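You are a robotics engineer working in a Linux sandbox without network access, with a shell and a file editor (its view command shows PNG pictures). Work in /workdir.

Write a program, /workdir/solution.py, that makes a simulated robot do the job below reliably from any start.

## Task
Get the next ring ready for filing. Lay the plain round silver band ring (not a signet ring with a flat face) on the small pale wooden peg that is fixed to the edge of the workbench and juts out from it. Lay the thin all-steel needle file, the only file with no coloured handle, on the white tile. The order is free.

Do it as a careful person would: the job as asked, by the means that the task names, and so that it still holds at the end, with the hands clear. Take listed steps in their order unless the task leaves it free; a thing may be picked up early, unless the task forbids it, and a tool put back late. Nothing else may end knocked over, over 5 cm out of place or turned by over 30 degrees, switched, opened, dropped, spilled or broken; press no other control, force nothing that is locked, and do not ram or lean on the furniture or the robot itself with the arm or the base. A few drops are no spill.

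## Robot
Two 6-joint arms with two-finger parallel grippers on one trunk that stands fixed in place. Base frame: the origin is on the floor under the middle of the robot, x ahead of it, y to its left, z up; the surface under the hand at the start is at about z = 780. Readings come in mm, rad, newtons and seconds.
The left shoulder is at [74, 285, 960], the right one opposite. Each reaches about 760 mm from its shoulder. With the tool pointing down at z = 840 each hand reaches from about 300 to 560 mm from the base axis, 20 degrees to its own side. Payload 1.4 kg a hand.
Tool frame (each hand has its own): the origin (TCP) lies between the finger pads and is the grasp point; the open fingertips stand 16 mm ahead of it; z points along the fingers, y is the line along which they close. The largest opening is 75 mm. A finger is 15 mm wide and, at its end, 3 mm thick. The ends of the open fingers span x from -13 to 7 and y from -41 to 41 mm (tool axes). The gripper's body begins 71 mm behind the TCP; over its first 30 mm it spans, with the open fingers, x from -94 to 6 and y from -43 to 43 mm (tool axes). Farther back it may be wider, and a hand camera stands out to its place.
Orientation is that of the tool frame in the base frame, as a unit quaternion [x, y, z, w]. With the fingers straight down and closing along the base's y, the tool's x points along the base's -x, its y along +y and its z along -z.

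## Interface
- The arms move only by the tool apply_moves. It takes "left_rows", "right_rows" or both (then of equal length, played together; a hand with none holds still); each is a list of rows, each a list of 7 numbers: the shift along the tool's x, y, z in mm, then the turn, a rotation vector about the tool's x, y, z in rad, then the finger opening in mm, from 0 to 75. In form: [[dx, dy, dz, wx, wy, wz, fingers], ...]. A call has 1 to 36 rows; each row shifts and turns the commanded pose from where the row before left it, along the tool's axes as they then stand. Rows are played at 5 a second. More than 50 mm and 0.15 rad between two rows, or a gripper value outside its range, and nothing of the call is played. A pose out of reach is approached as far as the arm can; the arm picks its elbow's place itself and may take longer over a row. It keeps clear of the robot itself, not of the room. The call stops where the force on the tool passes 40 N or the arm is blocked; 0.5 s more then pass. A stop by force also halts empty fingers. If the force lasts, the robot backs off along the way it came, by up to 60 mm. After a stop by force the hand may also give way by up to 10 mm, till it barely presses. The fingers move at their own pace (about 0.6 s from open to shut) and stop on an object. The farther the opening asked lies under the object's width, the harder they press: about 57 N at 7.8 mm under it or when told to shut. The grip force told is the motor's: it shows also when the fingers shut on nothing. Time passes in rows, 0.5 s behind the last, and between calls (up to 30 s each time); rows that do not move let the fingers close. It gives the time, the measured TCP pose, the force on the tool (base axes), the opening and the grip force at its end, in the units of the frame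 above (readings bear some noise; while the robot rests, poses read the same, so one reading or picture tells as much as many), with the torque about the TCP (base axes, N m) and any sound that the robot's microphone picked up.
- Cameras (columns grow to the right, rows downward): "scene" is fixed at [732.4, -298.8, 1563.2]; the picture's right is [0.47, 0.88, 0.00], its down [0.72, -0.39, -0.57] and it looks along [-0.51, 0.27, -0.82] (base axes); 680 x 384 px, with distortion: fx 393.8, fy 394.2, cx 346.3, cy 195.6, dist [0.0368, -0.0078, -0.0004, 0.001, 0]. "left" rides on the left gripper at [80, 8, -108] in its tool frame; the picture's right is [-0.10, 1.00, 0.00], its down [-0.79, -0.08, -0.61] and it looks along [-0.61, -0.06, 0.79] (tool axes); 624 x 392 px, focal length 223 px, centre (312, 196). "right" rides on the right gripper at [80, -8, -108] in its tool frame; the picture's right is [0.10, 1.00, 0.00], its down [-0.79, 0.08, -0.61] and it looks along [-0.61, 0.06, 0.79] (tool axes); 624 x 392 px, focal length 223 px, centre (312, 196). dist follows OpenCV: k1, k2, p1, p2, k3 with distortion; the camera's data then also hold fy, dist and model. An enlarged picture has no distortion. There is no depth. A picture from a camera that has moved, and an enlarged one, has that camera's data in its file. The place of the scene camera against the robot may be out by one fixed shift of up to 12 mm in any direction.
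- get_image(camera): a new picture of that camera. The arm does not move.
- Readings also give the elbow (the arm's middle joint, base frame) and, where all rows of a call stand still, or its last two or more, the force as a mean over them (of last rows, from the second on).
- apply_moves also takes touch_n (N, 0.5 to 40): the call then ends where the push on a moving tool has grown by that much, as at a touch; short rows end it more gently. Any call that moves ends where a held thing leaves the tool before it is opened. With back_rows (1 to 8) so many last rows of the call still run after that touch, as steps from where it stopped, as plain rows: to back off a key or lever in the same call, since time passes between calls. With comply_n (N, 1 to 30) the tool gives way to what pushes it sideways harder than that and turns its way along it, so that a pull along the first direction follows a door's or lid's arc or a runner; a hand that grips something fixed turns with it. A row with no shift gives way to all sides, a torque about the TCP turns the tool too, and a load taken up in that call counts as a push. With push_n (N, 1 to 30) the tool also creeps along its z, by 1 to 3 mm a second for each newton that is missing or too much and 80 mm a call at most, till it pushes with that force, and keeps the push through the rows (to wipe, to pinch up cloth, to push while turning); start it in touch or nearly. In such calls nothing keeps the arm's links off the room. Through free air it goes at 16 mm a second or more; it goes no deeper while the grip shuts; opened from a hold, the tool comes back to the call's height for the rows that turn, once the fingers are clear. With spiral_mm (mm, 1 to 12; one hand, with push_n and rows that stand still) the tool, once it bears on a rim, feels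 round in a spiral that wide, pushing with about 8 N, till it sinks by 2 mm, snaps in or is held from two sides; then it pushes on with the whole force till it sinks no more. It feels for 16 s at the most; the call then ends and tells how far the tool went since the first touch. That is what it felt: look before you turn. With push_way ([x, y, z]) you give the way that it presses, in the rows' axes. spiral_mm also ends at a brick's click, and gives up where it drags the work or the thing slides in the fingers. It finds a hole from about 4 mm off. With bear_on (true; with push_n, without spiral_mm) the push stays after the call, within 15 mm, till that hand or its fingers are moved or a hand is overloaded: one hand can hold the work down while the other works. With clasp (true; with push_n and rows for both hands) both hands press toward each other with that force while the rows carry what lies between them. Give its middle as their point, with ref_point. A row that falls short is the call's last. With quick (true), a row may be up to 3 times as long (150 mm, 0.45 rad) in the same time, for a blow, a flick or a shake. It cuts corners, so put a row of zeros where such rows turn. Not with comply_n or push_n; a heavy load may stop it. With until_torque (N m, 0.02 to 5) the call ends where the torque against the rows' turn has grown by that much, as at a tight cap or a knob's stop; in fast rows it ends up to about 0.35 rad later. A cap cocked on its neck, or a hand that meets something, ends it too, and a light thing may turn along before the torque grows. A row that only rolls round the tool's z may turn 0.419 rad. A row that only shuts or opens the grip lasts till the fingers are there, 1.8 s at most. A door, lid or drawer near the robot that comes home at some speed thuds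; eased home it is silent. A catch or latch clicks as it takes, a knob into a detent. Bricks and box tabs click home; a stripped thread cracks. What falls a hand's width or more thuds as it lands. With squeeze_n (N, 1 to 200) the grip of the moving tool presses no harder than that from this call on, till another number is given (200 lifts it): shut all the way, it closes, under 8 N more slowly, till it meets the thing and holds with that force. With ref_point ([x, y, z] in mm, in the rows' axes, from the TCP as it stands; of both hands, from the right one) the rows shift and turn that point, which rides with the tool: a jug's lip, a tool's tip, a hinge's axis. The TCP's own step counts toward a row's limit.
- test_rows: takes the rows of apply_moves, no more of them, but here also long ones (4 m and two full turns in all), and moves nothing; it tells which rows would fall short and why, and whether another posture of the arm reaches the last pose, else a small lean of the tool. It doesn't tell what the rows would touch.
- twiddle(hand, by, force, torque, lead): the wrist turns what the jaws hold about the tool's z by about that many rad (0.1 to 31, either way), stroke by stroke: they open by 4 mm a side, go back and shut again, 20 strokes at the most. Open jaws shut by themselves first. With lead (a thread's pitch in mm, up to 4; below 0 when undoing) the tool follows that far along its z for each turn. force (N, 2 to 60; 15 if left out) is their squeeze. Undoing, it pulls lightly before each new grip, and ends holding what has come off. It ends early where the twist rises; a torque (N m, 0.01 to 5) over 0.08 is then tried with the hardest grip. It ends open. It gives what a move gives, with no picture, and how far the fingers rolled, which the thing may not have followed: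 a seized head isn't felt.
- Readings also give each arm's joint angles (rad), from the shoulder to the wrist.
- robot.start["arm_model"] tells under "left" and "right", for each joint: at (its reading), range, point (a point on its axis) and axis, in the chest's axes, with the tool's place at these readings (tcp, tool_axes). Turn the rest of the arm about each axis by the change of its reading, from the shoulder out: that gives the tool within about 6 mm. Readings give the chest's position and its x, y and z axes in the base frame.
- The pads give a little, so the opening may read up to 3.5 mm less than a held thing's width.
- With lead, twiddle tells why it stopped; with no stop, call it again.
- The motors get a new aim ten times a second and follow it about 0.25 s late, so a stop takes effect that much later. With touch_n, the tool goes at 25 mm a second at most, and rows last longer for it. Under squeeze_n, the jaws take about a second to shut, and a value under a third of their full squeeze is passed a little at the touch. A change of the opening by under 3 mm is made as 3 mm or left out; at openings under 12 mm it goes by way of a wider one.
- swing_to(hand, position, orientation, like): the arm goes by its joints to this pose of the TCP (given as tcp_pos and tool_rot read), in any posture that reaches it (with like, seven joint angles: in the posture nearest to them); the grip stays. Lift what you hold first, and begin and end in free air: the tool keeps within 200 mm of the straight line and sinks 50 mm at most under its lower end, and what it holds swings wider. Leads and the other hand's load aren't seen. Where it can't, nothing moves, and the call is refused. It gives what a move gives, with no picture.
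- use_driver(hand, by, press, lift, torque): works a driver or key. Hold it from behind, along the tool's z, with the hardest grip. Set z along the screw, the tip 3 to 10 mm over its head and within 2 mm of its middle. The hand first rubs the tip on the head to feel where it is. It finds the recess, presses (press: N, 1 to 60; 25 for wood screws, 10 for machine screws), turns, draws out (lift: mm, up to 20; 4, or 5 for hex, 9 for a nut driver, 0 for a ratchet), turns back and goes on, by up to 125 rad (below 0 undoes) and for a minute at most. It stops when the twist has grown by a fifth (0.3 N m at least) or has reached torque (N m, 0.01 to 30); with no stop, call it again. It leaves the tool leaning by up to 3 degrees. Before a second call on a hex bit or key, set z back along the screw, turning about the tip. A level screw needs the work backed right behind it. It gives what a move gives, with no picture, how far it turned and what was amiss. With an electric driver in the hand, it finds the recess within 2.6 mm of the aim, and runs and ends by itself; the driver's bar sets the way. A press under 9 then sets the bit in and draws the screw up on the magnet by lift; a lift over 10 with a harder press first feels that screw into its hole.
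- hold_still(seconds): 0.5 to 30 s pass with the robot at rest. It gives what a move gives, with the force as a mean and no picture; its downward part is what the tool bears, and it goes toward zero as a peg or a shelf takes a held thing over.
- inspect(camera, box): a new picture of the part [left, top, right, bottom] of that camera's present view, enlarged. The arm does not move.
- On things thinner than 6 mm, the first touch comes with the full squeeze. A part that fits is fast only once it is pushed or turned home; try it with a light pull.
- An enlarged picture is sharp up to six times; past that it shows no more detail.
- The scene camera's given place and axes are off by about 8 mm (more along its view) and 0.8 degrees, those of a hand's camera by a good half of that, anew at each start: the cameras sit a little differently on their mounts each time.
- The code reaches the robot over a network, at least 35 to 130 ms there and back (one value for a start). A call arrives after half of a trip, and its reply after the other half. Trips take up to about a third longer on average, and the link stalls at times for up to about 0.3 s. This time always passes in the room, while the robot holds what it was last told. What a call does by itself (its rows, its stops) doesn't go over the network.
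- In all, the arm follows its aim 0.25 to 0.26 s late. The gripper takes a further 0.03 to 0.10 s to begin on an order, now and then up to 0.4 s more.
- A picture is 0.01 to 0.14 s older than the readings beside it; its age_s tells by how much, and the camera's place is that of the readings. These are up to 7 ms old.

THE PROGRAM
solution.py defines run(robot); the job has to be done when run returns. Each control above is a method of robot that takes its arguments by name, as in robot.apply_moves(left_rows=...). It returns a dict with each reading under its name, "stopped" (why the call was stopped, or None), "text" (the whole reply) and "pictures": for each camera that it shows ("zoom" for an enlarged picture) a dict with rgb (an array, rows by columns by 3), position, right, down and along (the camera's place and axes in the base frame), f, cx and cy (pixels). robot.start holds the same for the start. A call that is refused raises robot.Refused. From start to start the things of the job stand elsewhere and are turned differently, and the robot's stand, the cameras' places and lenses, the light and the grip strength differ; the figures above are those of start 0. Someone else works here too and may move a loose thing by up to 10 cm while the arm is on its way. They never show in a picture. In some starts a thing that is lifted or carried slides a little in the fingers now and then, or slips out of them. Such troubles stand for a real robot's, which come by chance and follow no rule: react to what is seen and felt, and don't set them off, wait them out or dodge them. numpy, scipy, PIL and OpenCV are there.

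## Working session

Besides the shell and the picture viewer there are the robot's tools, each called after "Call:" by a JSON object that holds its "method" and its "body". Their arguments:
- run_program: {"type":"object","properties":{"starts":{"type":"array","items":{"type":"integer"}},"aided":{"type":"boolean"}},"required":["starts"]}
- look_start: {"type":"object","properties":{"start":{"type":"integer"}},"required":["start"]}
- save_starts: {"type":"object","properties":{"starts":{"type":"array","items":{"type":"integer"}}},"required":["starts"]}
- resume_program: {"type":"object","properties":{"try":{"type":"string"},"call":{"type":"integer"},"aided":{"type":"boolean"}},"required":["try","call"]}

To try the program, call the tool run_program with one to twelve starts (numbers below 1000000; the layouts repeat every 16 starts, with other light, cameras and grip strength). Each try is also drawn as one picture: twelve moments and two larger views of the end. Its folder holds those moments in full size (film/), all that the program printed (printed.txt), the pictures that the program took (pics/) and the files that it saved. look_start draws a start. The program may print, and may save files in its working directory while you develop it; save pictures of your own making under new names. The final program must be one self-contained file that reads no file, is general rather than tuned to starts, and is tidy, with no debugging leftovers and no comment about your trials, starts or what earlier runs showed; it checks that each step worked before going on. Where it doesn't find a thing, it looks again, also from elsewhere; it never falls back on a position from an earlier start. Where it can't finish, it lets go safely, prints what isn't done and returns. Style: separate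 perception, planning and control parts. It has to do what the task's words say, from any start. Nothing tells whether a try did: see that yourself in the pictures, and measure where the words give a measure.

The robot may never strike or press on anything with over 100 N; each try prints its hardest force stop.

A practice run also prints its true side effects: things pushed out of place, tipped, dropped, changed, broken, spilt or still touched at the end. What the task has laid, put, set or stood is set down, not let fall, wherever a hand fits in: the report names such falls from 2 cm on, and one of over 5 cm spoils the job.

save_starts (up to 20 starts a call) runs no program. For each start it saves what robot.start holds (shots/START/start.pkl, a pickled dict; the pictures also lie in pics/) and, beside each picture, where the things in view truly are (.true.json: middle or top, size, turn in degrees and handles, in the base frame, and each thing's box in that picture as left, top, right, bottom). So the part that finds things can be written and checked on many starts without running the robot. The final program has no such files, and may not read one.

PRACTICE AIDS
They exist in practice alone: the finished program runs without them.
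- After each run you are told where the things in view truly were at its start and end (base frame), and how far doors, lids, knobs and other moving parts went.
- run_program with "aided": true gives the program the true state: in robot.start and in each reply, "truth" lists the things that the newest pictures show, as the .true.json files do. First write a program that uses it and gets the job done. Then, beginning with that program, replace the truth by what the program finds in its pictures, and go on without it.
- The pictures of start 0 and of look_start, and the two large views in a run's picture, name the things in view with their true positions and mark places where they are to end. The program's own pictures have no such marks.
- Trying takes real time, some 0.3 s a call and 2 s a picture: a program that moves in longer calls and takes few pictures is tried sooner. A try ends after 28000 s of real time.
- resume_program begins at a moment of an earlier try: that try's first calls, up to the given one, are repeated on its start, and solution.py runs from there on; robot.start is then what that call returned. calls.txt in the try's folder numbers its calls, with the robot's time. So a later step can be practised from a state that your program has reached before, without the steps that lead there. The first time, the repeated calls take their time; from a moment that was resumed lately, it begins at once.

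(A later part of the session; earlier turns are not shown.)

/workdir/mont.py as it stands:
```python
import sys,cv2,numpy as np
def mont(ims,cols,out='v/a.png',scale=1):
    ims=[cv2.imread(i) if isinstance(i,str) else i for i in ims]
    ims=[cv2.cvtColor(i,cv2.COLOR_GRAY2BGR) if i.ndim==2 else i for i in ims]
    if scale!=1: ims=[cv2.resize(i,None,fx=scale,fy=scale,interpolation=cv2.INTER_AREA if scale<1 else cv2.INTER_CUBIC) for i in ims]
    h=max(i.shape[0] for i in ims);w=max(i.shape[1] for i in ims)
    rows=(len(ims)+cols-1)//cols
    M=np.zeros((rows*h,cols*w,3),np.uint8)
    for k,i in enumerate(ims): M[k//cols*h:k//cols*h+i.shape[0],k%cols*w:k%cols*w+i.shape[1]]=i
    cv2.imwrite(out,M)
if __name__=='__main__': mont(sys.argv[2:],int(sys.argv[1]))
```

```bash
cd /workdir && ls runs/ && cat runs/009_start1/log.txt | cut -c1-220 | head -150
```

```text
002_start0
003_start0
004_start0
005_start0
005_start1
005_start3
005_start5
005_start6
005_start7
006_start5
007_start0
007_start5
008_start0
009_start1
009_start2
009_start3
009_start4
009_start5
009_start6
[13 c11 v5] calibrated True [-4.9  2.1  5.5] [385, 231, 125, 322, 470, 208, 386, 282, 218, 97]
[34 c29 v11] ring guesses [(([ 264.5, -136. ]), 0, 0.31), (([ 316. , -142.5]), 0, 0.11), (([ 202.5, -167.5]), 0, 0.08)]
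[34 c29 v11] file guesses [(([ 242.4, -111.3]), (106.0), 0.36), (([ 474.3, -409.7]), (181.5), 0.16), (([ 463.5, -249.5]), (274.0), 0.1)]
[58 c39 v17] pin [ 199. -164.] 12.0 0.598 (([ 195.8, -164.7]), 11.5, 730.318)
[66 c49 v23] measured Ring(place=([ 264.5, -135.8]), base=(-2.0), score=0.351)
[66 c49 v23] ring Ring(place=([ 264.5, -135.8]), base=(-2.0), score=0.351)
[66 c51 v23] holds [(20, -25, 33, (0.2)), (20, -25, 42, (0.3))]
[70 c54 v25] sight ring Ring(place=([ 264.2, -136. ]), base=0.0, score=0.371) [-0.2 -0.2]
[75 c56 v25] settled 13 [-0.7 -0.2 -0.1]
[75 c58 v27] sight ring Ring(place=([ 264.2, -136. ]), base=0.0, score=0.356) [0. 0.]
[77 c59 v27] settled 0 [-0.7  0.1  0.3]
[80 c60 v27] grip 20.2 [-0.4  0.1  0.4]
[80 c61 v27] carry [([ 268.4, -134.7,  817.8]), ([ 268.4, -134.7,  817.8]), ([ 244.7, -149. ,  817.8]), ([ 220.9, -163.2,  817.8]), ([ 199.9, -163.2,  817.8])]
[84 c65 v29] sight ring Ring(place=([ 196.8, -167. ]), base=(18.397), score=0.205) [-0.8 -0.2]
[93 c71 v29] touch 0.503 [ 0.2 -0.5 -0.5] 20.2
[105 c84 v35] measured Ring(place=([ 195.8, -163.4]), base=(11.5), score=0.371)
[105 c84 v35] ring Ring(place=([ 195.8, -163.4]), base=(11.5), score=0.371)
[114 c94 v41] measured File(place=([ 242.3, -110.9]), yaw=(104.5), base=0.0, score=0.364)
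[114 c94 v41] file File(place=([ 242.3, -110.9]), yaw=(104.5), base=0.0, score=0.364)
[114 c96 v41] holds [((104.5), 22, 20, (0.0)), (10, 22, 24, (3.2))]
[120 c99 v43] sight file File(place=([ 242.1, -109.8]), yaw=(103.5), base=0.0, score=0.269) [-0.3  1.2]
[124 c102 v45] sight file File(place=([ 241.6, -109.5]), yaw=(103.5), base=0.0, score=0.301) [-0.8  1.5]
[131 c107 v45] touch -0.793 [-0.8 -0.2  0.8]
[134 c108 v45] grip 1.7 [-1.5 -0.2  0.6]
[134 c109 v45] carry [([ 247. , -125.1,  841.6]), ([ 247. , -125.1,  841.6]), ([ 405.2, -109.7,  841.6]), ([563.4, -94.2, 841.6]), ([563.4, -94.2, 841.6])]
[143 c112 v46] tile seen None 1.7
[143 c112 v46] trouble the tile has been moved 1.7
[224 c171 v63] measured File(place=([ 242. , -111.4]), yaw=(102.5), base=0.0, score=0.360)
[224 c171 v63] file File(place=([ 242. , -111.4]), yaw=(102.5), base=0.0, score=0.360)
[224 c173 v63] holds [((102.5), 22, 20, (0.0)), (10, 22, 24, (3.2))]
[230 c176 v65] sight file File(place=([ 242.2, -110.2]), yaw=(101.5), base=0.0, score=0.240) [0.2 1.3]
[239 c183 v67] sight file File(place=([ 241.4, -110.3]), yaw=(102.0), base=0.0, score=0.258) [-0.6  1.1]
[250 c190 v67] touch -1.082 [0.9 0.4 1.1]
[253 c191 v67] grip 1.7 [-0.1 -1.   1. ]
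[253 c192 v67] carry [([ 244.9, -124.9,  841.1]), ([ 244.9, -124.9,  841.1]), ([ 404.2, -109.5,  841.1]), ([563.6, -94.2, 841.1]), ([563.6, -94.2, 841.1])]
[262 c195 v68] tile seen None 2.0
[262 c195 v68] trouble the tile has been moved 2.0
[345 c254 v85] measured File(place=([ 241.5, -110.7]), yaw=(101.0), base=0.0, score=0.355)
[345 c254 v85] file File(place=([ 241.5, -110.7]), yaw=(101.0), base=0.0, score=0.355)
[345 c256 v85] holds [((101.0), 22, 20, (0.0)), (10, 22, 24, (3.2))]
[352 c259 v87] sight file File(place=([ 241.3, -109.9]), yaw=(101.0), base=0.0, score=0.232) [-0.2  0.8]
[356 c262 v89] sight file File(place=([ 240.6, -108. ]), yaw=(100.0), base=0.0, score=0.244) [-0.9  2.7]
[365 c268 v89] touch -1.152 [0.  0.8 1.2]
[368 c269 v89] grip 1.7 [ 0.3 -0.6  1.1]
[368 c270 v89] carry [([ 243.5, -124.6,  841.1]), ([ 243.5, -124.6,  841.1]), ([ 403.6, -109.3,  841.1]), ([563.7, -94. , 841.1]), ([563.7, -94. , 841.1])]
[377 c273 v90] tile seen None 1.7
[377 c273 v90] trouble the tile has been moved 1.7
[461 c331 v107] measured File(place=([ 240.2, -110.1]), yaw=(99.0), base=0.0, score=0.367)
[461 c331 v107] file File(place=([ 240.2, -110.1]), yaw=(99.0), base=0.0, score=0.367)
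[461 c333 v107] holds [((99.0), 22, 20, (0.0)), (10, 22, 24, (3.2))]
[468 c336 v109] sight file File(place=([ 240.5, -109.7]), yaw=(98.5), base=0.0, score=0.236) [0.3 0.5]
[472 c339 v111] sight file File(place=([ 240.1, -109.3]), yaw=(98.5), base=0.0, score=0.237) [-0.1  0.8]
[482 c345 v111] touch -1.404 [0.6 0.1 1.4]
[484 c346 v111] grip 2.0 [-0.5 -0.8  1.1]
[484 c347 v111] carry [([ 242.9, -123.9,  841. ]), ([ 242.9, -123.9,  841. ]), ([ 403.1, -108.9,  841. ]), ([563.4, -94. , 841. ]), ([563.4, -94. , 841. ])]
[493 c350 v112] tile seen None 2.0
[493 c350 v112] trouble the tile has been moved 2.0
[581 c409 v129] measured File(place=([ 240.6, -110.5]), yaw=(97.5), base=0.0, score=0.376)
[581 c409 v129] file File(place=([ 240.6, -110.5]), yaw=(97.5), base=0.0, score=0.376)
[581 c411 v129] holds [((97.5), 22, 20, (0.0)), (10, 22, 24, (3.2))]
[588 c414 v131] sight file File(place=([ 240.5, -109.3]), yaw=(96.5), base=0.0, score=0.225) [-0.1  1.2]
[596 c420 v133] sight file File(place=([ 240.1, -108.9]), yaw=(96.5), base=0.0, score=0.243) [-0.6  1.5]
[613 c431 v133] touch -1.042 [0.1 1.2 1. ]
[615 c432 v133] grip 1.7 [-1.  -0.4  0.9]
[615 c433 v133] carry [([ 243. , -124.7,  841.2]), ([ 243. , -124.7,  841.2]), ([ 403.3, -109.3,  841.2]), ([563.5, -94. , 841.2]), ([563.5, -94. , 841.2])]
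[624 c436 v134] tile seen None 1.7
[624 c436 v134] trouble the tile has been moved 1.7
[716 c495 v151] measured File(place=([ 241.7, -109.1]), yaw=(95.5), base=0.0, score=0.374)
[716 c495 v151] file File(place=([ 241.7, -109.1]), yaw=(95.5), base=0.0, score=0.374)
[716 c497 v151] holds [((95.5), 22, 20, (0.0)), (10, 22, 24, (3.2))]
[723 c500 v153] sight file File(place=([ 241.7, -108.7]), yaw=(95.0), base=0.0, score=0.263) [-0.   0.4]
[733 c507 v155] sight file File(place=([ 240.8, -108. ]), yaw=(94.5), base=0.0, score=0.209) [-0.9  1.1]
[745 c514 v155] touch -1.546 [-0.5 -0.6  1.5]
[747 c515 v155] grip 2.0 [-0.1 -0.6  1.7]
[747 c516 v155] carry [([ 242.2, -123.3,  840.5]), ([ 242.2, -123.3,  840.5]), ([ 402.9, -108.7,  840.5]), ([563.6, -94.1, 840.5]), ([563.6, -94.1, 840.5])]
[756 c519 v156] tile seen None 2.0
[756 c519 v156] trouble the tile has been moved 2.0
[856 c578 v173] measured File(place=([ 241.4, -110.8]), yaw=(93.0), base=0.0, score=0.385)
[856 c578 v173] file File(place=([ 241.4, -110.8]), yaw=(93.0), base=0.0, score=0.385)
[856 c580 v173] holds [((93.0), 22, 20, (0.0)), (10, 22, 24, (3.2))]
[863 c583 v175] sight file File(place=([ 241.4, -110. ]), yaw=(92.5), base=0.0, score=0.238) [-0.   0.8]
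[874 c590 v177] sight file File(place=([ 240.4, -106. ]), yaw=(92.0), base=0.0, score=0.197) [-1.   4.8]
[886 c597 v177] touch -1.593 [ 0.4 -0.   1.6]
[888 c598 v177] grip 1.7 [-0.6 -0.2  1.3]
[888 c599 v177] carry [([ 241.9, -125.3,  840.9]), ([ 241.9, -125.3,  840.9]), ([ 402.7, -109.7,  840.9]), ([563.6, -94.1, 840.9]), ([563.6, -94.1, 840.9])]
[897 c602 v178] tile seen None 1.7
[897 c602 v178] trouble the tile has been moved 1.7
[997 c661 v195] measured File(place=([ 242.6, -110.3]), yaw=(91.5), base=0.0, score=0.363)
[997 c661 v195] file File(place=([ 242.6, -110.3]), yaw=(91.5), base=0.0, score=0.363)
[997 c663 v195] holds [((91.5), 22, 20, (0.0)), (10, 22, 24, (3.2))]
[1004 c666 v197] sight file File(place=([ 242.6, -109.9]), yaw=(91.0), base=0.0, score=0.327) [-0.   0.4]
[1009 c669 v199] sight file File(place=([ 242.1, -107.1]), yaw=(91.0), base=0.0, score=0.263) [-0.5  3.2]
[1019 c674 v199] touch -1.093 [-0.7 -0.3  1.1]
[1021 c675 v199] grip 1.7 [-1.9 -1.1  1. ]
[1021 c676 v199] carry [([ 244.4, -123.9,  841.1]), ([ 244.4, -123.9,  841.1]), ([ 404. , -109. ,  841.1]), ([563.7, -94.1, 841.1]), ([563.7, -94.1, 841.1])]
[1030 c679 v200] tile seen None 2.0
[1030 c679 v200] trouble the tile has been moved 2.0
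[1135 c738 v217] measured File(place=([ 244.2, -110.7]), yaw=(89.5), base=0.0, score=0.379)
[1135 c738 v217] file File(place=([ 244.2, -110.7]), yaw=(89.5), base=0.0, score=0.379)
[1135 c738 v217] Traceback (most recent call last):
  File "solution.py", line 1674, in run
    try: _run(r)
         ~~~~^^^
  File "solution.py", line 1645, in run
    errand.do()
    ~~~~~~~~~^^
  File "solution.py", line 1470, in do
    raise Trouble("every attempt failed")
<run_path>.Trouble: every attempt failed

[1135 c738 v217] cpu 298.907
```

```bash
cd /workdir && cat parts/30_things.py
```

```text
# ======================================================================================
# Perception: the things on the bench
# ======================================================================================

RING_WIDTH, RING_HEIGHT, RIM_RADIUS, RIM_HEIGHT = 21.0, 9.0, 9.9, 8.0
FILE_LENGTH, HANDLE_LENGTH, FILE_THICKNESS = 140.0, 70.0, 3.2
WHITE = 0.45


def blend(views, grid, height):
    """The views' mean log colour as seen from above, and the cells where it is known."""
    total, weights = np.zeros(grid.shape + (3,), np.float32), np.zeros(grid.shape, np.float32)
    for view in views:
        detail = view.detail(grid, height)
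        inside = cv2.distanceTransform((detail > 0.25).astype(np.uint8), cv2.DIST_L2, 3)
        weight = detail * np.minimum(inside * grid.step / 8, 1) ** 2
        total += view.plan(view.colour, grid, height, cv2.INTER_CUBIC) * weight[..., None]
        weights += weight
    known = weights > 0
    colour = total / np.maximum(weights, 1e-9)[..., None]
    if known.any():
        nearest = ndimage.distance_transform_edt(~known, return_distances=False,
                                                 return_indices=True)
        colour = colour[tuple(nearest)]
    return colour, known


def peaks(scores, grid, apart, count):
    """The places and values of the highest peaks that lie apart."""
    scores, found = scores.copy(), []
    for _ in range(count):
        row, column = np.unravel_index(scores.argmax(), scores.shape)
        found.append((grid.place((row, column)), float(scores[row, column])))
        cv2.circle(scores, (int(column), int(row)), int(apart / grid.step), float(scores.min()), -1)
    return found


@dataclass
class Ring:
    """The band's middle, how high over the bench it lies, and how clearly it shows."""
    place: np.ndarray
    base: float
    score: float = 0.0

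    @property
    def height(self):
        return self.base + RING_HEIGHT

    def cells(self, grid):
        x, y = grid.coordinates()
        return (np.hypot(x - self.place[0], y - self.place[1]) < RING_WIDTH / 2).astype(np.uint8)


def rim_score(ridges):
    """How well the brightness ridges of a circle's sectors make up one closed silver rim."""
    ordered = np.sort(0.4 * np.tanh(np.maximum(ridges, -0.1) / 0.4), axis=0)
    return (ordered.mean(0) + ordered[:len(ordered) // 2].mean(0)) / 2


def ring_candidates(views, grid, base, count=3):
    colour, known = blend(views, grid, base + RIM_HEIGHT)
    whiteness = colour.min(2)
    x, y = Grid.around((0, 0), RIM_RADIUS + 4, grid.step).coordinates()
    off_rim = np.abs(np.hypot(x, y) - RIM_RADIUS)
    sectors = np.floor(np.arctan2(y, x) / (2 * np.pi) * 12) % 12
    ridges = []
    for sector in range(12):
        rim, beside = (np.exp(-2 * (off_rim - d) ** 2) * (sectors == sector) for d in (0, 2))
        ridges.append(cv2.filter2D(whiteness, -1, rim / rim.sum() - beside / beside.sum()))
    coloured = grid.blur(np.maximum(colourfulness(colour, known) - 0.4, 0), RIM_RADIUS / 2)
    scores = (rim_score(np.array(ridges)) - coloured) * known
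    return [Ring(place, base, score) for place, score in peaks(scores, grid, RING_WIDTH / 2, count)]


def measure_ring(views, place, bases, reach=8.0):
    """The best ring near a place that lies at one of the heights."""
    grid = Grid.around(place, RIM_RADIUS + 4 + reach, 0.25)
    return max((ring_candidates(views, grid, base, 1)[0] for base in bases),
               key=lambda ring: ring.score)


@dataclass
class File:
    """The file's middle, its heading from handle to point, and as for the ring."""
    place: np.ndarray
    yaw: float
    base: float
    score: float = 0.0

    @property
    def height(self):
        return self.base + FILE_THICKNESS

    def along(self, distances):
        return self.place + np.multiply.outer(distances, heading(self.yaw)[:2])

    def cells(self, grid):
        ends = np.round(grid.cell(self.along(np.array([-0.5, 0.5]) * FILE_LENGTH))).astype(int)
        line = cv2.line(np.zeros(grid.shape, np.uint8), *ends[:, ::-1].tolist(), 1)
        return cv2.dilate(line, grid.disc(FILE_THICKNESS / 2))


def file_scores(strip, step):
    """Scores for a file that points along the columns: a dark rod that goes on as a paler blade.

    The strip's layers are the shade over the bench's usual one, and a penalty for colour.
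    """
    def shifted(raster, across, along):
        return np.roll(raster, (-round(across / step), -round(along / step)), (0, 1))

    def means(raster, first, last, parts=1):
        length = (last - first) / parts
        smooth = cv2.blur(raster, (round(length / step), 1))
        return np.array([shifted(smooth, 0, first + (k + 0.5) * length) for k in range(parts)])

    def throughout(parts):
        return (parts.min(0) + parts.mean(0)) / 2

    core = cv2.GaussianBlur(strip[..., 0], (0, 0), 1.0 / step, sigmaY=0.6 / step)
    flanks = np.array([shifted(core, across, 0) for across in (-3.5, 3.5)])
    dark = np.clip(np.minimum(flanks.min(0), 0.2) - core, -0.1, 0.5) - strip[..., 1]
    on_white = np.min([shifted(core, across, 0) for across in (-7, -4, 4, 7)], axis=0) > WHITE
    stands_out = np.where(on_white, flanks.min(0) - core, core - flanks.max(0))
    stands_out = np.clip(stands_out, -0.2, 0.35) - strip[..., 1]
    butt, shoulder = -FILE_LENGTH / 2, HANDLE_LENGTH - FILE_LENGTH / 2
    rod = throughout(means(dark, butt, shoulder, 4))
    rod -= np.maximum(means(dark, butt - 14, butt)[0], 0)
    blade = throughout(means(stands_out, shoulder, shoulder + 48, 4))
    change = np.diff(means(core, shoulder - 8, shoulder + 8, 2), axis=0)[0]
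    return np.sqrt(np.maximum(rod, 0) * np.maximum(blade, 0)) * (0.6 + 0.5 * np.tanh(change / 0.6))


def colourfulness(colour, known):
    """How far each cell's hue is from that of the surroundings at large."""
    if not known.any():
        return np.zeros(known.shape, np.float32)
    tint = colour - np.median(colour[known][::7], axis=0)
    return tint.max(2) - tint.min(2)


def file_candidates(views, centre, reach, yaws, step, base=0.0):
    """The best file for each of the headings, with its middle within reach of the centre."""
    grid = Grid.around(centre, reach + FILE_LENGTH / 2 + 16, step)
    colour, known = blend(views, grid, base + FILE_THICKNESS / 2)
    frame = Grid.around((0, 0), (reach + 8, reach + FILE_LENGTH / 2 + 16), step)
    across, along = frame.coordinates()
    if not known.any():
        return []
    coloured = cv2.dilate(grid.blur(colourfulness(colour, known), 1.0), grid.disc(3))
    shade = colour.mean(2)
    layers = np.dstack([shade - np.median(shade[known]), np.clip(coloured - 0.6, 0, 0.4)])
    found = []
    for yaw in yaws:
        cos, sin, _ = heading(yaw).astype(np.float32)
        dx, dy = along * cos - across * sin, along * sin + across * cos
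        rows, columns = (d / step + int(n) // 2 for d, n in zip((dx, dy), grid.shape))
        strip = cv2.remap(layers, columns, rows, cv2.INTER_LINEAR, None, cv2.BORDER_REPLICATE)
        allowed = cv2.remap(known.astype(np.uint8), columns, rows, cv2.INTER_NEAREST)
        scores = file_scores(strip, step) * allowed * (np.hypot(across, along) <= reach)
        best = np.unravel_index(scores.argmax(), scores.shape)
        found.append(File(np.add(centre, (dx[best], dy[best])), yaw, base, float(scores[best])))
    return sorted(found, key=lambda file: -file.score)


def measure_file(views, guess, reach=8.0, swing=4.0):
    yaws = guess.yaw + np.arange(-swing, swing + 0.1, 0.5)
    return (file_candidates(views, guess.place, reach, yaws, 0.4, guess.base) or [None])[0]


def find_files(views, centre, reach, count=3):
    """The likeliest files that lie apart from each other."""
    distinct = []
    for file in file_candidates(views, centre, reach, np.arange(0, 360, 1.5), 1.0):
        if all(np.linalg.norm(file.place - other.place) > 20 for other in distinct):
            distinct.append(file)
    files = (measure_file(views, file, swing=1.5) for file in distinct[:2 * count])
    return sorted(filter(None, files), key=lambda file: -file.score)[:count]


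def mismatch(views, grid, heights):
    """For each height, how badly the views agree that the cells lie at this height."""
    patterns = []
    for view in views:
        pixel = (view.station.camera.origin[2] - BENCH_Z) / view.lens[0, 0]

        def blur(raster, sigma):
            return cv2.GaussianBlur(raster, (0, 0), sigma / pixel)

        grain = blur(view.shade, 0.6) - blur(view.shade, 3.5)
        grain /= np.sqrt(blur(grain * grain, 2.0) + 0.02 ** 2)
        colour = view.colour
        tint = colour[..., :2] - colour[..., 2:]
        patterns.append(np.dstack([grain, 3 * blur(np.dstack([tint, view.shade / 4]), 1.0)]))
    costs = []
    for height in heights:
        plans = [(view.plan(pattern, grid, height), view.covers(grid, height))
                 for view, pattern in zip(views, patterns)]
        total, count = (np.full(grid.shape, start, np.float32) for start in (0.3, 0.5))
        for (first, in_first), (second, in_second) in itertools.combinations(plans, 2):
            squares, both = (first - second) ** 2, in_first & in_second
            hue = squares[..., 1] + squares[..., 2] + squares[..., 3]
            total += (np.minimum(squares[..., 0], 1) + 0.7 * np.minimum(hue, 1)) * both
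            count += both
        costs.append(grid.blur(total / count, 1.0))
    return np.array(costs)


def smoothest_levels(costs, step_cost=0.3, jump_cost=0.8):
    """Semi-global matching: each cell's cheapest level, with a price on changes of level."""
    totals = np.zeros_like(costs)
    for axis, way in itertools.product((1, 2), (1, -1)):
        path = 0 * np.moveaxis(costs, axis, 0)[0]
        for cost, total in zip(*(np.moveaxis(a, axis, 0)[::way] for a in (costs, totals))):
            path -= path.min(0)
            entry = np.minimum(path, jump_cost)
            entry[1:] = np.minimum(entry[1:], path[:-1] + step_cost)
            entry[:-1] = np.minimum(entry[:-1], path[1:] + step_cost)
            path = cost + entry
            total += path
    return totals.argmin(0)


def find_relief(views, grid):
    """How high things stand over the bench in each cell.

    Coloured plastic has no grain to match, so it is filled up to the height of its edges.
    """
    levels = np.arange(0, 52, 2.0)
    costs = mismatch(views, grid, levels)
    costs[0] -= 0.05
    heights = levels[smoothest_levels(costs)].astype(np.float32)
    heights = cv2.morphologyEx(heights, cv2.MORPH_OPEN, grid.disc(2.0))
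    coloured = ndimage.binary_fill_holes(colourfulness(*blend(views, grid, 10.0)) > 0.6)
    plastic, count = ndimage.label(ndimage.binary_opening(coloured, grid.disc(2.0)))
    for label in range(1, count + 1):
        heights[plastic == label] = max(np.percentile(heights[plastic == label], 88), 12)
    wide = cv2.morphologyEx(heights, cv2.MORPH_OPEN, grid.disc(4.0))
    return np.maximum(np.minimum(heights, 12), wide)


@dataclass
class Edge:
    """The bench's near edge, as x = offset + slope * y."""
    offset: float
    slope: float

    def inside(self, x, y):
        """How far in from the edge a place lies."""
        return x - self.offset - self.slope * y


def find_edge(views, grid):
    """The line behind which the views agree on the bench's level, and before which they don't."""
    cost = mismatch(views, grid, [0.0])[0]
    x, y = grid.coordinates()
    best = (-np.inf, None)
    for slope in np.arange(-0.2, 0.201, 0.01):
        places = np.stack(np.broadcast_arrays(x + slope * (y - y.mean()), y), axis=-1)
        profile = grid.sample(cost, places, outside=0.6).mean(1)
        steps = -ndimage.gaussian_filter1d(profile, 4 / grid.step, order=1)
        edge = Edge(float(x[steps.argmax(), 0] - slope * y.mean()), slope)
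        best = max(best, (steps.max(), edge), key=lambda pair: pair[0])
    return best[1]


@dataclass
class Top:
    """A level face: its outline and its height over the bench."""
    outline: np.ndarray
    height: float

    @property
    def place(self):
        moments = cv2.moments(self.outline.astype(np.float32))
        return np.array([moments["m10"], moments["m01"]]) / moments["m00"]

    def cells(self, grid):
        mask = np.zeros(grid.shape, np.uint8)
        return cv2.fillPoly(mask, [np.round(grid.cell(self.outline)[:, ::-1]).astype(np.int32)], 1)

    @property
    def area(self):
        return cv2.contourArea(self.outline.astype(np.float32))

    def margin(self, place):
        """How far inside the outline a place lies."""
        return cv2.pointPolygonTest(self.outline.astype(np.float32), tuple(map(float, place)), True)


def pin_candidates(views, grid, edge, count=3):
    """Places and heights of narrow faces that jut out over the bench's edge."""
    levels = np.arange(2, 28, 2.0)
    costs = np.array([grid.blur(cost, 3.5) for cost in mismatch(views, grid, levels)])
    aside = round(22 / grid.step)
    beside = np.pad(costs, ((0, 0), (0, 0), (aside, aside)))
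    scores = np.minimum(beside[..., :-2 * aside], beside[..., 2 * aside:]) - costs
    scores *= np.abs(edge.inside(*grid.coordinates()) + 7) < 5
    return [(place, levels[scores[(slice(None), *np.round(grid.cell(place)).astype(int))].argmax()],
             score) for place, score in peaks(scores.max(0), grid, 25, count)]


def trace_outline(views, centre, height, radii=np.arange(5, 30, 0.25), spokes=120):
    """The closed line round a centre along which all views show an edge at this height."""
    ways = np.array([heading(angle)[:2] for angle in np.arange(spokes) * 360 / spokes])
    places = centre + ways[:, None] * radii[:, None]
    grid = Grid.around(centre, radii[-1] + 2, radii[1] - radii[0])
    strengths = []
    for view in views:
        colour = grid.blur(view.plan(view.colour, grid, height), 0.4)
        slopes = np.sqrt(sum((slope ** 2).mean(2) for slope in np.gradient(colour, axis=(0, 1))))
        strengths.append(grid.sample(0.3 * np.tanh(slopes / grid.step / 0.3), places))
    gain = (np.mean(strengths, axis=0) + np.min(strengths, axis=0)) / 2
    bend = 0.15 * np.log(radii / radii[:, None]) ** 2 * spokes / (2 * np.pi)
    total, sources = np.zeros(len(radii)), []
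    for spoke in np.arange(3 * spokes) % spokes:
        sources.append((total - bend).argmax(1))
        total = (total - bend).max(1) + gain[spoke]
    chosen = [total.argmax()]
    for source in sources[:0:-1]:
        chosen.append(source[chosen[-1]])
    lap = np.arange(spokes), np.array(chosen[::-1][spokes:2 * spokes])
    return Top(places[lap], height)


def level_of(views, top, heights):
    """The height at which the views agree best on a face."""
    grid = Grid.around(top.place, np.abs(top.outline - top.place).max(0) + 4, 0.5)
    return float(heights[mismatch(views, grid, heights)[:, top.cells(grid) > 0].mean(1).argmin()])


def measure_pin(views, place, height):
    for _ in range(2):
        pin = trace_outline(views, place, height)
        place, height = pin.place, level_of(views, pin, height + np.arange(-3, 3.1, 0.5))
    return trace_outline(views, place, height)


def find_tile(views, grid, height=6.0):
    """The widest face that is white from every side."""
    colour, known = blend(views, grid, height)
    if not known.any():
        return None
    shade = grid.blur(colour.mean(2), 1.0)
    white = known & (shade > np.median(shade[known]) + WHITE)
    white &= colourfulness(colour, known) < 0.45
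    white = cv2.morphologyEx(white.astype(np.uint8), cv2.MORPH_CLOSE, grid.disc(4))
    white = cv2.morphologyEx(ndimage.binary_fill_holes(white).astype(np.uint8), cv2.MORPH_OPEN,
                             grid.disc(8))
    contours = cv2.findContours(white, cv2.RETR_EXTERNAL, cv2.CHAIN_APPROX_SIMPLE)[0]
    faces = (Top(grid.place(contour[:, 0, ::-1]), height) for contour in contours)
    return max((face for face in faces if 3000 < face.area < 25000),
               key=lambda face: face.margin(face.place), default=None)
```

```bash
cd /workdir && cat parts/20_views.py; cat dev.py; grep -h "tile seen" runs/009_start*/log.txt | awk 'NR%8==1' | cut -c1-100
```

```text
# ======================================================================================
# Perception: pictures, and where they were taken from
# ======================================================================================

# One finger's outline as the hand camera sees it: x, distance outside the pad, z (tool frame).
FINGER_OUTLINE = [((6.1, 24.0, -52.0), (6.4, 8.2, -15.0), 10),
                  ((6.1, 7.0, -9.0), (6.1, 3.0, 13.4), 5),
                  ((6.05, 2.4, 14.95), (5.9, 0.4, 13.6), 2),
                  ((5.9, 0.1, 13.4), (-4.3, 0.0, 14.0), 2),
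                  ((-4.3, 0.0, 14.0), (-17.8, 0.1, -0.5), 4),
                  ((-17.8, 0.1, -0.5), (-39.8, 1.6, -25.5), 8)]
FINGER_HULL = np.array([(6.5, 0, 15.5), (6.5, 3, 15.5), (-5, 0, 15.5), (-5, 3, 15.5),
                        (6.5, 25, -54), (6.5, 25, -75), (6.5, 0, -75), (-75, 0, -64),
                        (-75, 25, -64)])
PALM_HULL = np.array(list(itertools.product((6.5, -90), (-45, 45), (-63, -150))))
WORK_AREA = Grid(np.array([150.0, -560.0]), (560, 760), 1.0)


def camera_pose(picture):
    axes = np.transpose([picture["right"], picture["down"], picture["along"]])
    return Pose(Rotation.from_matrix(axes).as_matrix(), picture["position"])


def lens_matrix(picture):
    return np.array([[picture["f"], 0, picture["cx"] - 0.5],
                     [0, picture["f"], picture["cy"] - 0.5], [0, 0, 1.0]])


def project(camera, lens, points):
    pixels = camera.inverse().apply(points) @ lens.T
    return pixels[..., :2] / np.maximum(pixels[..., 2:], 1e-3)


def finger_points(points, side, opening):
    return np.asarray(points) * [1, side, 1] + [0, side * opening / 2, 0]


class Station:
    """A resting place of the hand: what the motors told, and the tool's estimated pose."""

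    def __init__(self, reading, tool, eye):
        self.reading, self.tool, self.eye = reading, tool, eye
        self.overview = None

    @property
    def camera(self):
        return self.tool @ self.eye.mount


class View:
    """A picture, whole or enlarged, taken at a station."""

    def __init__(self, station, picture):
        self.station = station
        self.rgb = picture["rgb"]
        self.lens = lens_matrix(picture)
        self.shade = np.log(self.rgb.astype(np.float32).mean(2) + 12)
        self.mask_hand()

    @property
    def colour(self):
        return cv2.LUT(self.rgb, np.log(np.arange(256, dtype=np.float32) + 12))

    def mask_hand(self):
        """Mark the pixels that are clear of the gripper."""
        eye, opening = self.station.eye, self.station.reading.opening
        mask = np.ones(self.shade.shape, np.uint8)
        for hull in [finger_points(FINGER_HULL, side, opening) for side in (-1, 1)] + [PALM_HULL]:
            pixels = np.clip(project(eye.mount, self.lens, hull), -20000, 20000)
            cv2.fillConvexPoly(mask, cv2.convexHull(pixels.astype(np.int32)), 0)
        margin = (0.004 if eye.calibrated else 0.06) * self.lens[0, 0]
        self.clear = (cv2.distanceTransform(mask, cv2.DIST_L2, 3) > margin).astype(np.uint8)

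    def project(self, points):
        return project(self.station.camera, self.lens, points)

    def on_level(self, pixels, height=0.0):
        """Where the pixels' rays meet the level this high above the bench."""
        camera = self.station.camera
        rays = np.c_[pixels, np.ones(len(pixels))] @ np.linalg.inv(self.lens).T @ camera.axes.T
        return camera.origin + rays * (BENCH_Z + height - camera.origin[2]) / rays[:, 2:]

    def plan(self, raster, grid, height=0.0, interpolation=cv2.INTER_LINEAR):
        """A raster of this picture as seen straight from above, true to scale at a height."""
        camera = self.station.camera
        to_place = np.c_[[0, grid.step, 0], [grid.step, 0, 0],
                         above_bench(grid.corner, height) - camera.origin]
        return cv2.warpPerspective(raster, self.lens @ camera.axes.T @ to_place, grid.shape[::-1],
                                   flags=interpolation | cv2.WARP_INVERSE_MAP)

    def detail(self, grid, height=0.0):
        """Pixels per square millimetre in each cell; zero where the picture doesn't show it."""
        camera = self.station.camera
        x, y = grid.coordinates()
        shift = (above_bench((0, 0), height) - camera.origin).astype(np.float32)
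        along = camera.axes[:, 2].astype(np.float32)
        depth = x * along[0] + y * along[1] + shift @ along
        shown = self.plan(self.clear, grid, height, cv2.INTER_NEAREST) * (depth > 20)
        return shown * np.float32(-shift[2] * self.lens[0, 0] ** 2) / np.maximum(depth, 20) ** 3

    def covers(self, grid, height=0.0, coarsest=2.2):
        """The cells that this picture shows with pixels no larger than coarsest."""
        return self.detail(grid, height) > coarsest ** -2

    def grain(self, grid, height=0.0):
        """The plan view's fine pattern, freed of light and shadow, and where it is valid."""
        valid = self.covers(grid, height).astype(np.float32)
        shade = self.plan(self.shade, grid, height) * valid
        fine, broad = (grid.blur(shade, s) / (grid.blur(valid, s) + 1e-6) for s in (0.8, 3.5))
        pattern = (fine - broad) * valid
        return pattern / np.sqrt(grid.blur(pattern * pattern, 3.0) + 0.015 ** 2), valid


class Eye:
    """The hand camera's mount: as it is told, and as the fingers in its pictures show it."""

    def __init__(self, tools, pictures):
        mounts = [tool.inverse() @ camera_pose(picture) for tool, picture in zip(tools, pictures)]
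        self.told = mounts[0].plus(np.mean([mount.minus(mounts[0]) for mount in mounts], axis=0))
        self.mount = self.told
        self.calibrated = False

    def calibrate(self, views):
        """Fit the fingers' outline to the mean of pictures with different backgrounds."""
        mean = np.mean([view.shade for view in views], axis=0)
        lens, opening = views[0].lens, views[0].station.reading.opening
        points, tangents, sides = [], [], []
        for side, (first, last, count) in itertools.product((-1, 1), FINGER_OUTLINE):
            first, last = finger_points([first, last], side, opening)
            points.append(np.linspace(first, last, count + 2)[1:-1])
            tangents.append(np.tile((last - first) * 0.01, (count, 1)))
            sides += [side] * count
        points, tangents, sides = np.vstack(points), np.vstack(tangents), np.array(sides)

        def outline(mount):
            pixels = project(mount, lens, points)
            along = project(mount, lens, points + tangents) - pixels
            along /= np.linalg.norm(along, axis=1, keepdims=True)
            return pixels, along[:, ::-1] * [-1, 1] * sides[:, None]

        def contrast(pixels, normals, order):
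            outer, inner = (ndimage.map_coordinates(mean, np.moveaxis(p[..., ::-1], -1, 0),
                                                    order=order, mode="nearest")
                            for p in (pixels + normals, pixels - normals))
            return outer - inner

        shifts = np.array(list(itertools.product(np.arange(-15, 15.1, 1.25), repeat=3)))
        normals = outline(self.told)[1]
        trials = project(self.told, lens, points[None] - shifts[:, None])
        fit = np.clip(contrast(trials, normals * 1.8, 1), -0.3, 0.4).mean(1)
        mount = self.told.plus(np.r_[shifts[fit.argmax()], 0, 0, 0])
        spread = np.r_[8, 8, 8, 0.008, 0.008, 0.008]
        for reach in (4.0, 3.0, 2.0, 1.5, 1.5):
            pixels, normals = outline(mount)
            offsets = np.linspace(-reach, reach, 81)
            probes = pixels[:, None] + normals[:, None] * offsets[:, None]
            miss = offsets[contrast(probes, normals[:, None] * 0.7, 3).argmax(1)]
            slopes = np.transpose([((outline(mount.plus(step))[0] - pixels) * normals).sum(1) / size
                                   for size, step in zip(spread / 100, np.diag(spread / 100))])
            weights = 1 / (0.3 ** 2 + (miss / reach) ** 2)
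            normal = slopes.T * weights @ slopes + np.diag(spread ** -2)
            pull = slopes.T * weights @ miss - mount.minus(self.told) / spread ** 2
            mount = mount.plus(np.linalg.solve(normal, pull))
        self.mount, self.calibrated = mount, bool(np.median(np.abs(miss)) < 0.6)
        return self.calibrated


@dataclass
class Ties:
    """Pixels of two views that show the same spots of the bench."""
    first: View
    second: View
    first_pixels: np.ndarray
    second_pixels: np.ndarray
    weights: np.ndarray

    def linearise(self):
        """Weighted misses in the second view, and their slopes by both tool poses."""
        camera = self.second.station.camera
        spots = self.first.on_level(self.first_pixels)
        misses = self.weights @ (self.second.project(spots) - self.second_pixels)[:, :, None]
        local = camera.inverse().apply(spots)
        by_local = np.zeros((len(spots), 2, 3))
        by_local[:, 0, 0] = by_local[:, 1, 1] = 1
        by_local[:, :, 2] = -local[:, :2] / local[:, 2:]
        by_spot = self.weights @ by_local @ camera.axes.T
        by_spot *= self.second.lens[0, 0] / local[:, 2, None, None]
        rays = spots - self.first.station.camera.origin
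        by_first = by_spot @ (np.eye(3) - rays[:, :, None] * [0, 0, 1] / rays[:, 2, None, None])
        slopes = [by_first, -by_first @ cross_matrix(spots - self.first.station.tool.origin),
                  -by_spot, by_spot @ cross_matrix(spots - self.second.station.tool.origin)]
        return misses[:, :, 0], np.concatenate(slopes, axis=2)


def correlation_peak(scores):
    """The peak's place to a part of a cell and its sharpness, or None where it is unclear."""
    row, column = np.unravel_index(scores.argmax(), scores.shape)
    inside = 0 < row < scores.shape[0] - 1 and 0 < column < scores.shape[1] - 1
    if not inside or scores[row, column] < 0.55:
        return None
    near = scores[row - 1:row + 2, column - 1:column + 2].astype(float)
    slope = np.array([near[2, 1] - near[0, 1], near[1, 2] - near[1, 0]]) / 2
    twist = (near[2, 2] + near[0, 0] - near[0, 2] - near[2, 0]) / 4
    bend = -np.array([[near[2, 1] + near[0, 1] - 2 * near[1, 1], twist],
                      [twist, near[1, 2] + near[1, 0] - 2 * near[1, 1]]])
    if np.linalg.eigvalsh(bend)[0] < 0.012:
        return None
    offset = np.linalg.solve(bend, slope)
    if np.abs(offset).max() > 1:
        return None
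    return offset + [row, column], np.linalg.cholesky(30 * bend / (1.08 - near[1, 1])).T


def tie_views(first, second, reach, half=11):
    """Match patches of the bench's grain that lie within reach of each other in two views."""
    grid = WORK_AREA
    (first_grain, first_valid), (second_grain, second_valid) = first.grain(grid), second.grain(grid)
    square = np.ones((2 * half + 1, 2 * half + 1), np.uint8)
    shared = cv2.erode((first_valid * second_valid).astype(np.uint8), square, borderValue=0)
    padded = np.pad(second_grain, reach)
    found = []
    for row, column in np.argwhere(shared[::half, ::half]) * half:
        patch = first_grain[row - half:row + half + 1, column - half:column + half + 1]
        window = padded[row - half:row + half + 1 + 2 * reach,
                        column - half:column + half + 1 + 2 * reach]
        peak = correlation_peak(cv2.matchTemplate(window, patch, cv2.TM_CCOEFF_NORMED))
        if peak:
            found.append(((row, column), peak[0] - reach + [row, column], peak[1]))
    if len(found) < 20:
        return None
    here, there, weights = (np.array(part, float) for part in zip(*found))
    plane, on_plane = cv2.findHomography(here, there, cv2.RANSAC, 0.8)
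    if plane is None or on_plane.sum() < max(20, 0.3 * len(found)):
        return None
    keep = on_plane[:, 0] > 0
    here, there = (np.c_[grid.place(cells[keep]), np.full(keep.sum(), BENCH_Z)]
                   for cells in (here, there))
    pixels = second.project(there)
    per_cell = np.stack([second.project(there + step) - pixels
                         for step in np.eye(3)[:2] * grid.step], axis=2)
    return Ties(first, second, first.project(here), pixels, weights[keep] @ np.linalg.inv(per_cell))


class Tracker:
    """Keeps the stations' poses and the arm's error model in accord with the pictures."""

    MODEL_NOISE = np.r_[0.35, 0.35, 0.35, 0.001, 0.001, 0.001]
    FRAME_NOISE = 3.0

    def __init__(self, errors):
        self.errors = errors
        self.stations = []
        self.ties = []

    def begin(self, stations):
        """Register the first stations, whose poses are known only roughly. True if it worked."""
        self.stations = list(stations)
        views = [station.overview for station in stations]
        for station in stations:
            station.tool = self.errors.true_pose(station.reading)
        rounds = [(14, list(zip(views, views[1:])))]
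        rounds += [(reach, list(itertools.combinations(views, 2))) for reach in (6, 3)]
        for reach, pairs in rounds:
            self.ties = [ties for ties in (tie_views(*pair, reach) for pair in pairs) if ties]
            self._adjust(10)
        return len(self.ties) >= len(stations) - 1

    def add(self, station):
        coarse = Grid(WORK_AREA.corner, tuple(n // 10 for n in WORK_AREA.shape), 10.0)
        seen = station.overview.covers(coarse, coarsest=1.5)
        partners = sorted((old.overview for old in self.stations),
                          key=lambda view: -(view.covers(coarse, coarsest=1.5) & seen).sum())
        found = (tie_views(view, station.overview, 5) for view in partners[:4])
        self.ties += [ties for ties in found if ties]
        self.stations.append(station)
        self._adjust(5)

    def _adjust(self, rounds):
        """Gauss-Newton over the error model and all tool poses, robust against false ties."""
        count = len(self.errors.values)
        model = np.arange(count)
        slots = {id(station): count + 6 * k + np.arange(6)
                 for k, station in enumerate(self.stations)}
        size = count + 6 * len(self.stations)
        for left in range(rounds, 0, -1):
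            normal, pull = np.zeros((size, size)), np.zeros(size)

            def account(where, slopes, misses):
                normal[np.ix_(where, where)] += slopes.T @ slopes
                pull[where] -= slopes.T @ misses

            account(model, np.diag(1 / self.errors.SPREAD),
                    (self.errors.values - self.errors.MEAN) / self.errors.SPREAD)
            anchor = self.stations[0]
            account(slots[id(anchor)], np.eye(6)[:2] / self.FRAME_NOISE,
                    anchor.tool.minus(anchor.reading.pose)[:2] / self.FRAME_NOISE)
            for station in self.stations:
                misses = station.tool.minus(self.errors.true_pose(station.reading))
                scale = self.MODEL_NOISE
                if left <= 3:
                    scale = scale * max(1.0, np.linalg.norm(misses / scale) / 4)
                slopes = np.hstack([-self.errors.jacobian(station.reading), np.eye(6)])
                account(np.r_[model, slots[id(station)]], slopes / scale[:, None], misses / scale)
            tolerance = 1.5 * max(1, 2 ** (left - 3))
            for ties in self.ties:
                misses, slopes = ties.linearise()
                trust = 0.5 / np.sqrt(1 + (misses ** 2).sum(1) / tolerance ** 2)
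                account(np.r_[slots[id(ties.first.station)], slots[id(ties.second.station)]],
                        (slopes * trust[:, None, None]).reshape(-1, 12),
                        (misses * trust[:, None]).ravel())
            step = np.linalg.solve(normal, pull)
            self.errors.values += step[model]
            for station in self.stations:
                station.tool = station.tool.plus(step[slots[id(station)]])


import glob,pickle,sys,time
src=''.join(open(f).read() for f in sorted(glob.glob('/workdir/parts/*.py')))
exec(compile(src,'sol','exec'))
from mont import mont
np.set_printoptions(precision=2,suppress=True,linewidth=200)
class _E: calibrated=True
def loadviews(path):
    D=pickle.load(open(path,'rb'));out={}
    for t,v in D['views'].items():
        e=_E();e.mount=Pose(*v['mount'])
        s=Station(Reading(Pose(*v['read']),None,None,v['opening']),Pose(*v['tool']),e);L=v['lens']
        out[t]=View(s,dict(rgb=v['rgb'],f=L[0,0],cx=L[0,2]+.5,cy=L[1,2]+.5))
    return out,D['extra']
def bgr(x): return np.ascontiguousarray(x[...,::-1])
def gray(x,lo=None,hi=None):
    lo=np.percentile(x,1) if lo is None else lo;hi=np.percentile(x,99.7) if hi is None else hi
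    return np.clip((x-lo)/(hi-lo+1e-9)*255,0,255).astype(np.uint8)
[143 c112 v46] tile seen None 1.7
[180 c136 v54] tile seen None 1.7
[330 c234 v82] tile seen None 1.8
[590 c400 v124] tile seen None 2.0
```

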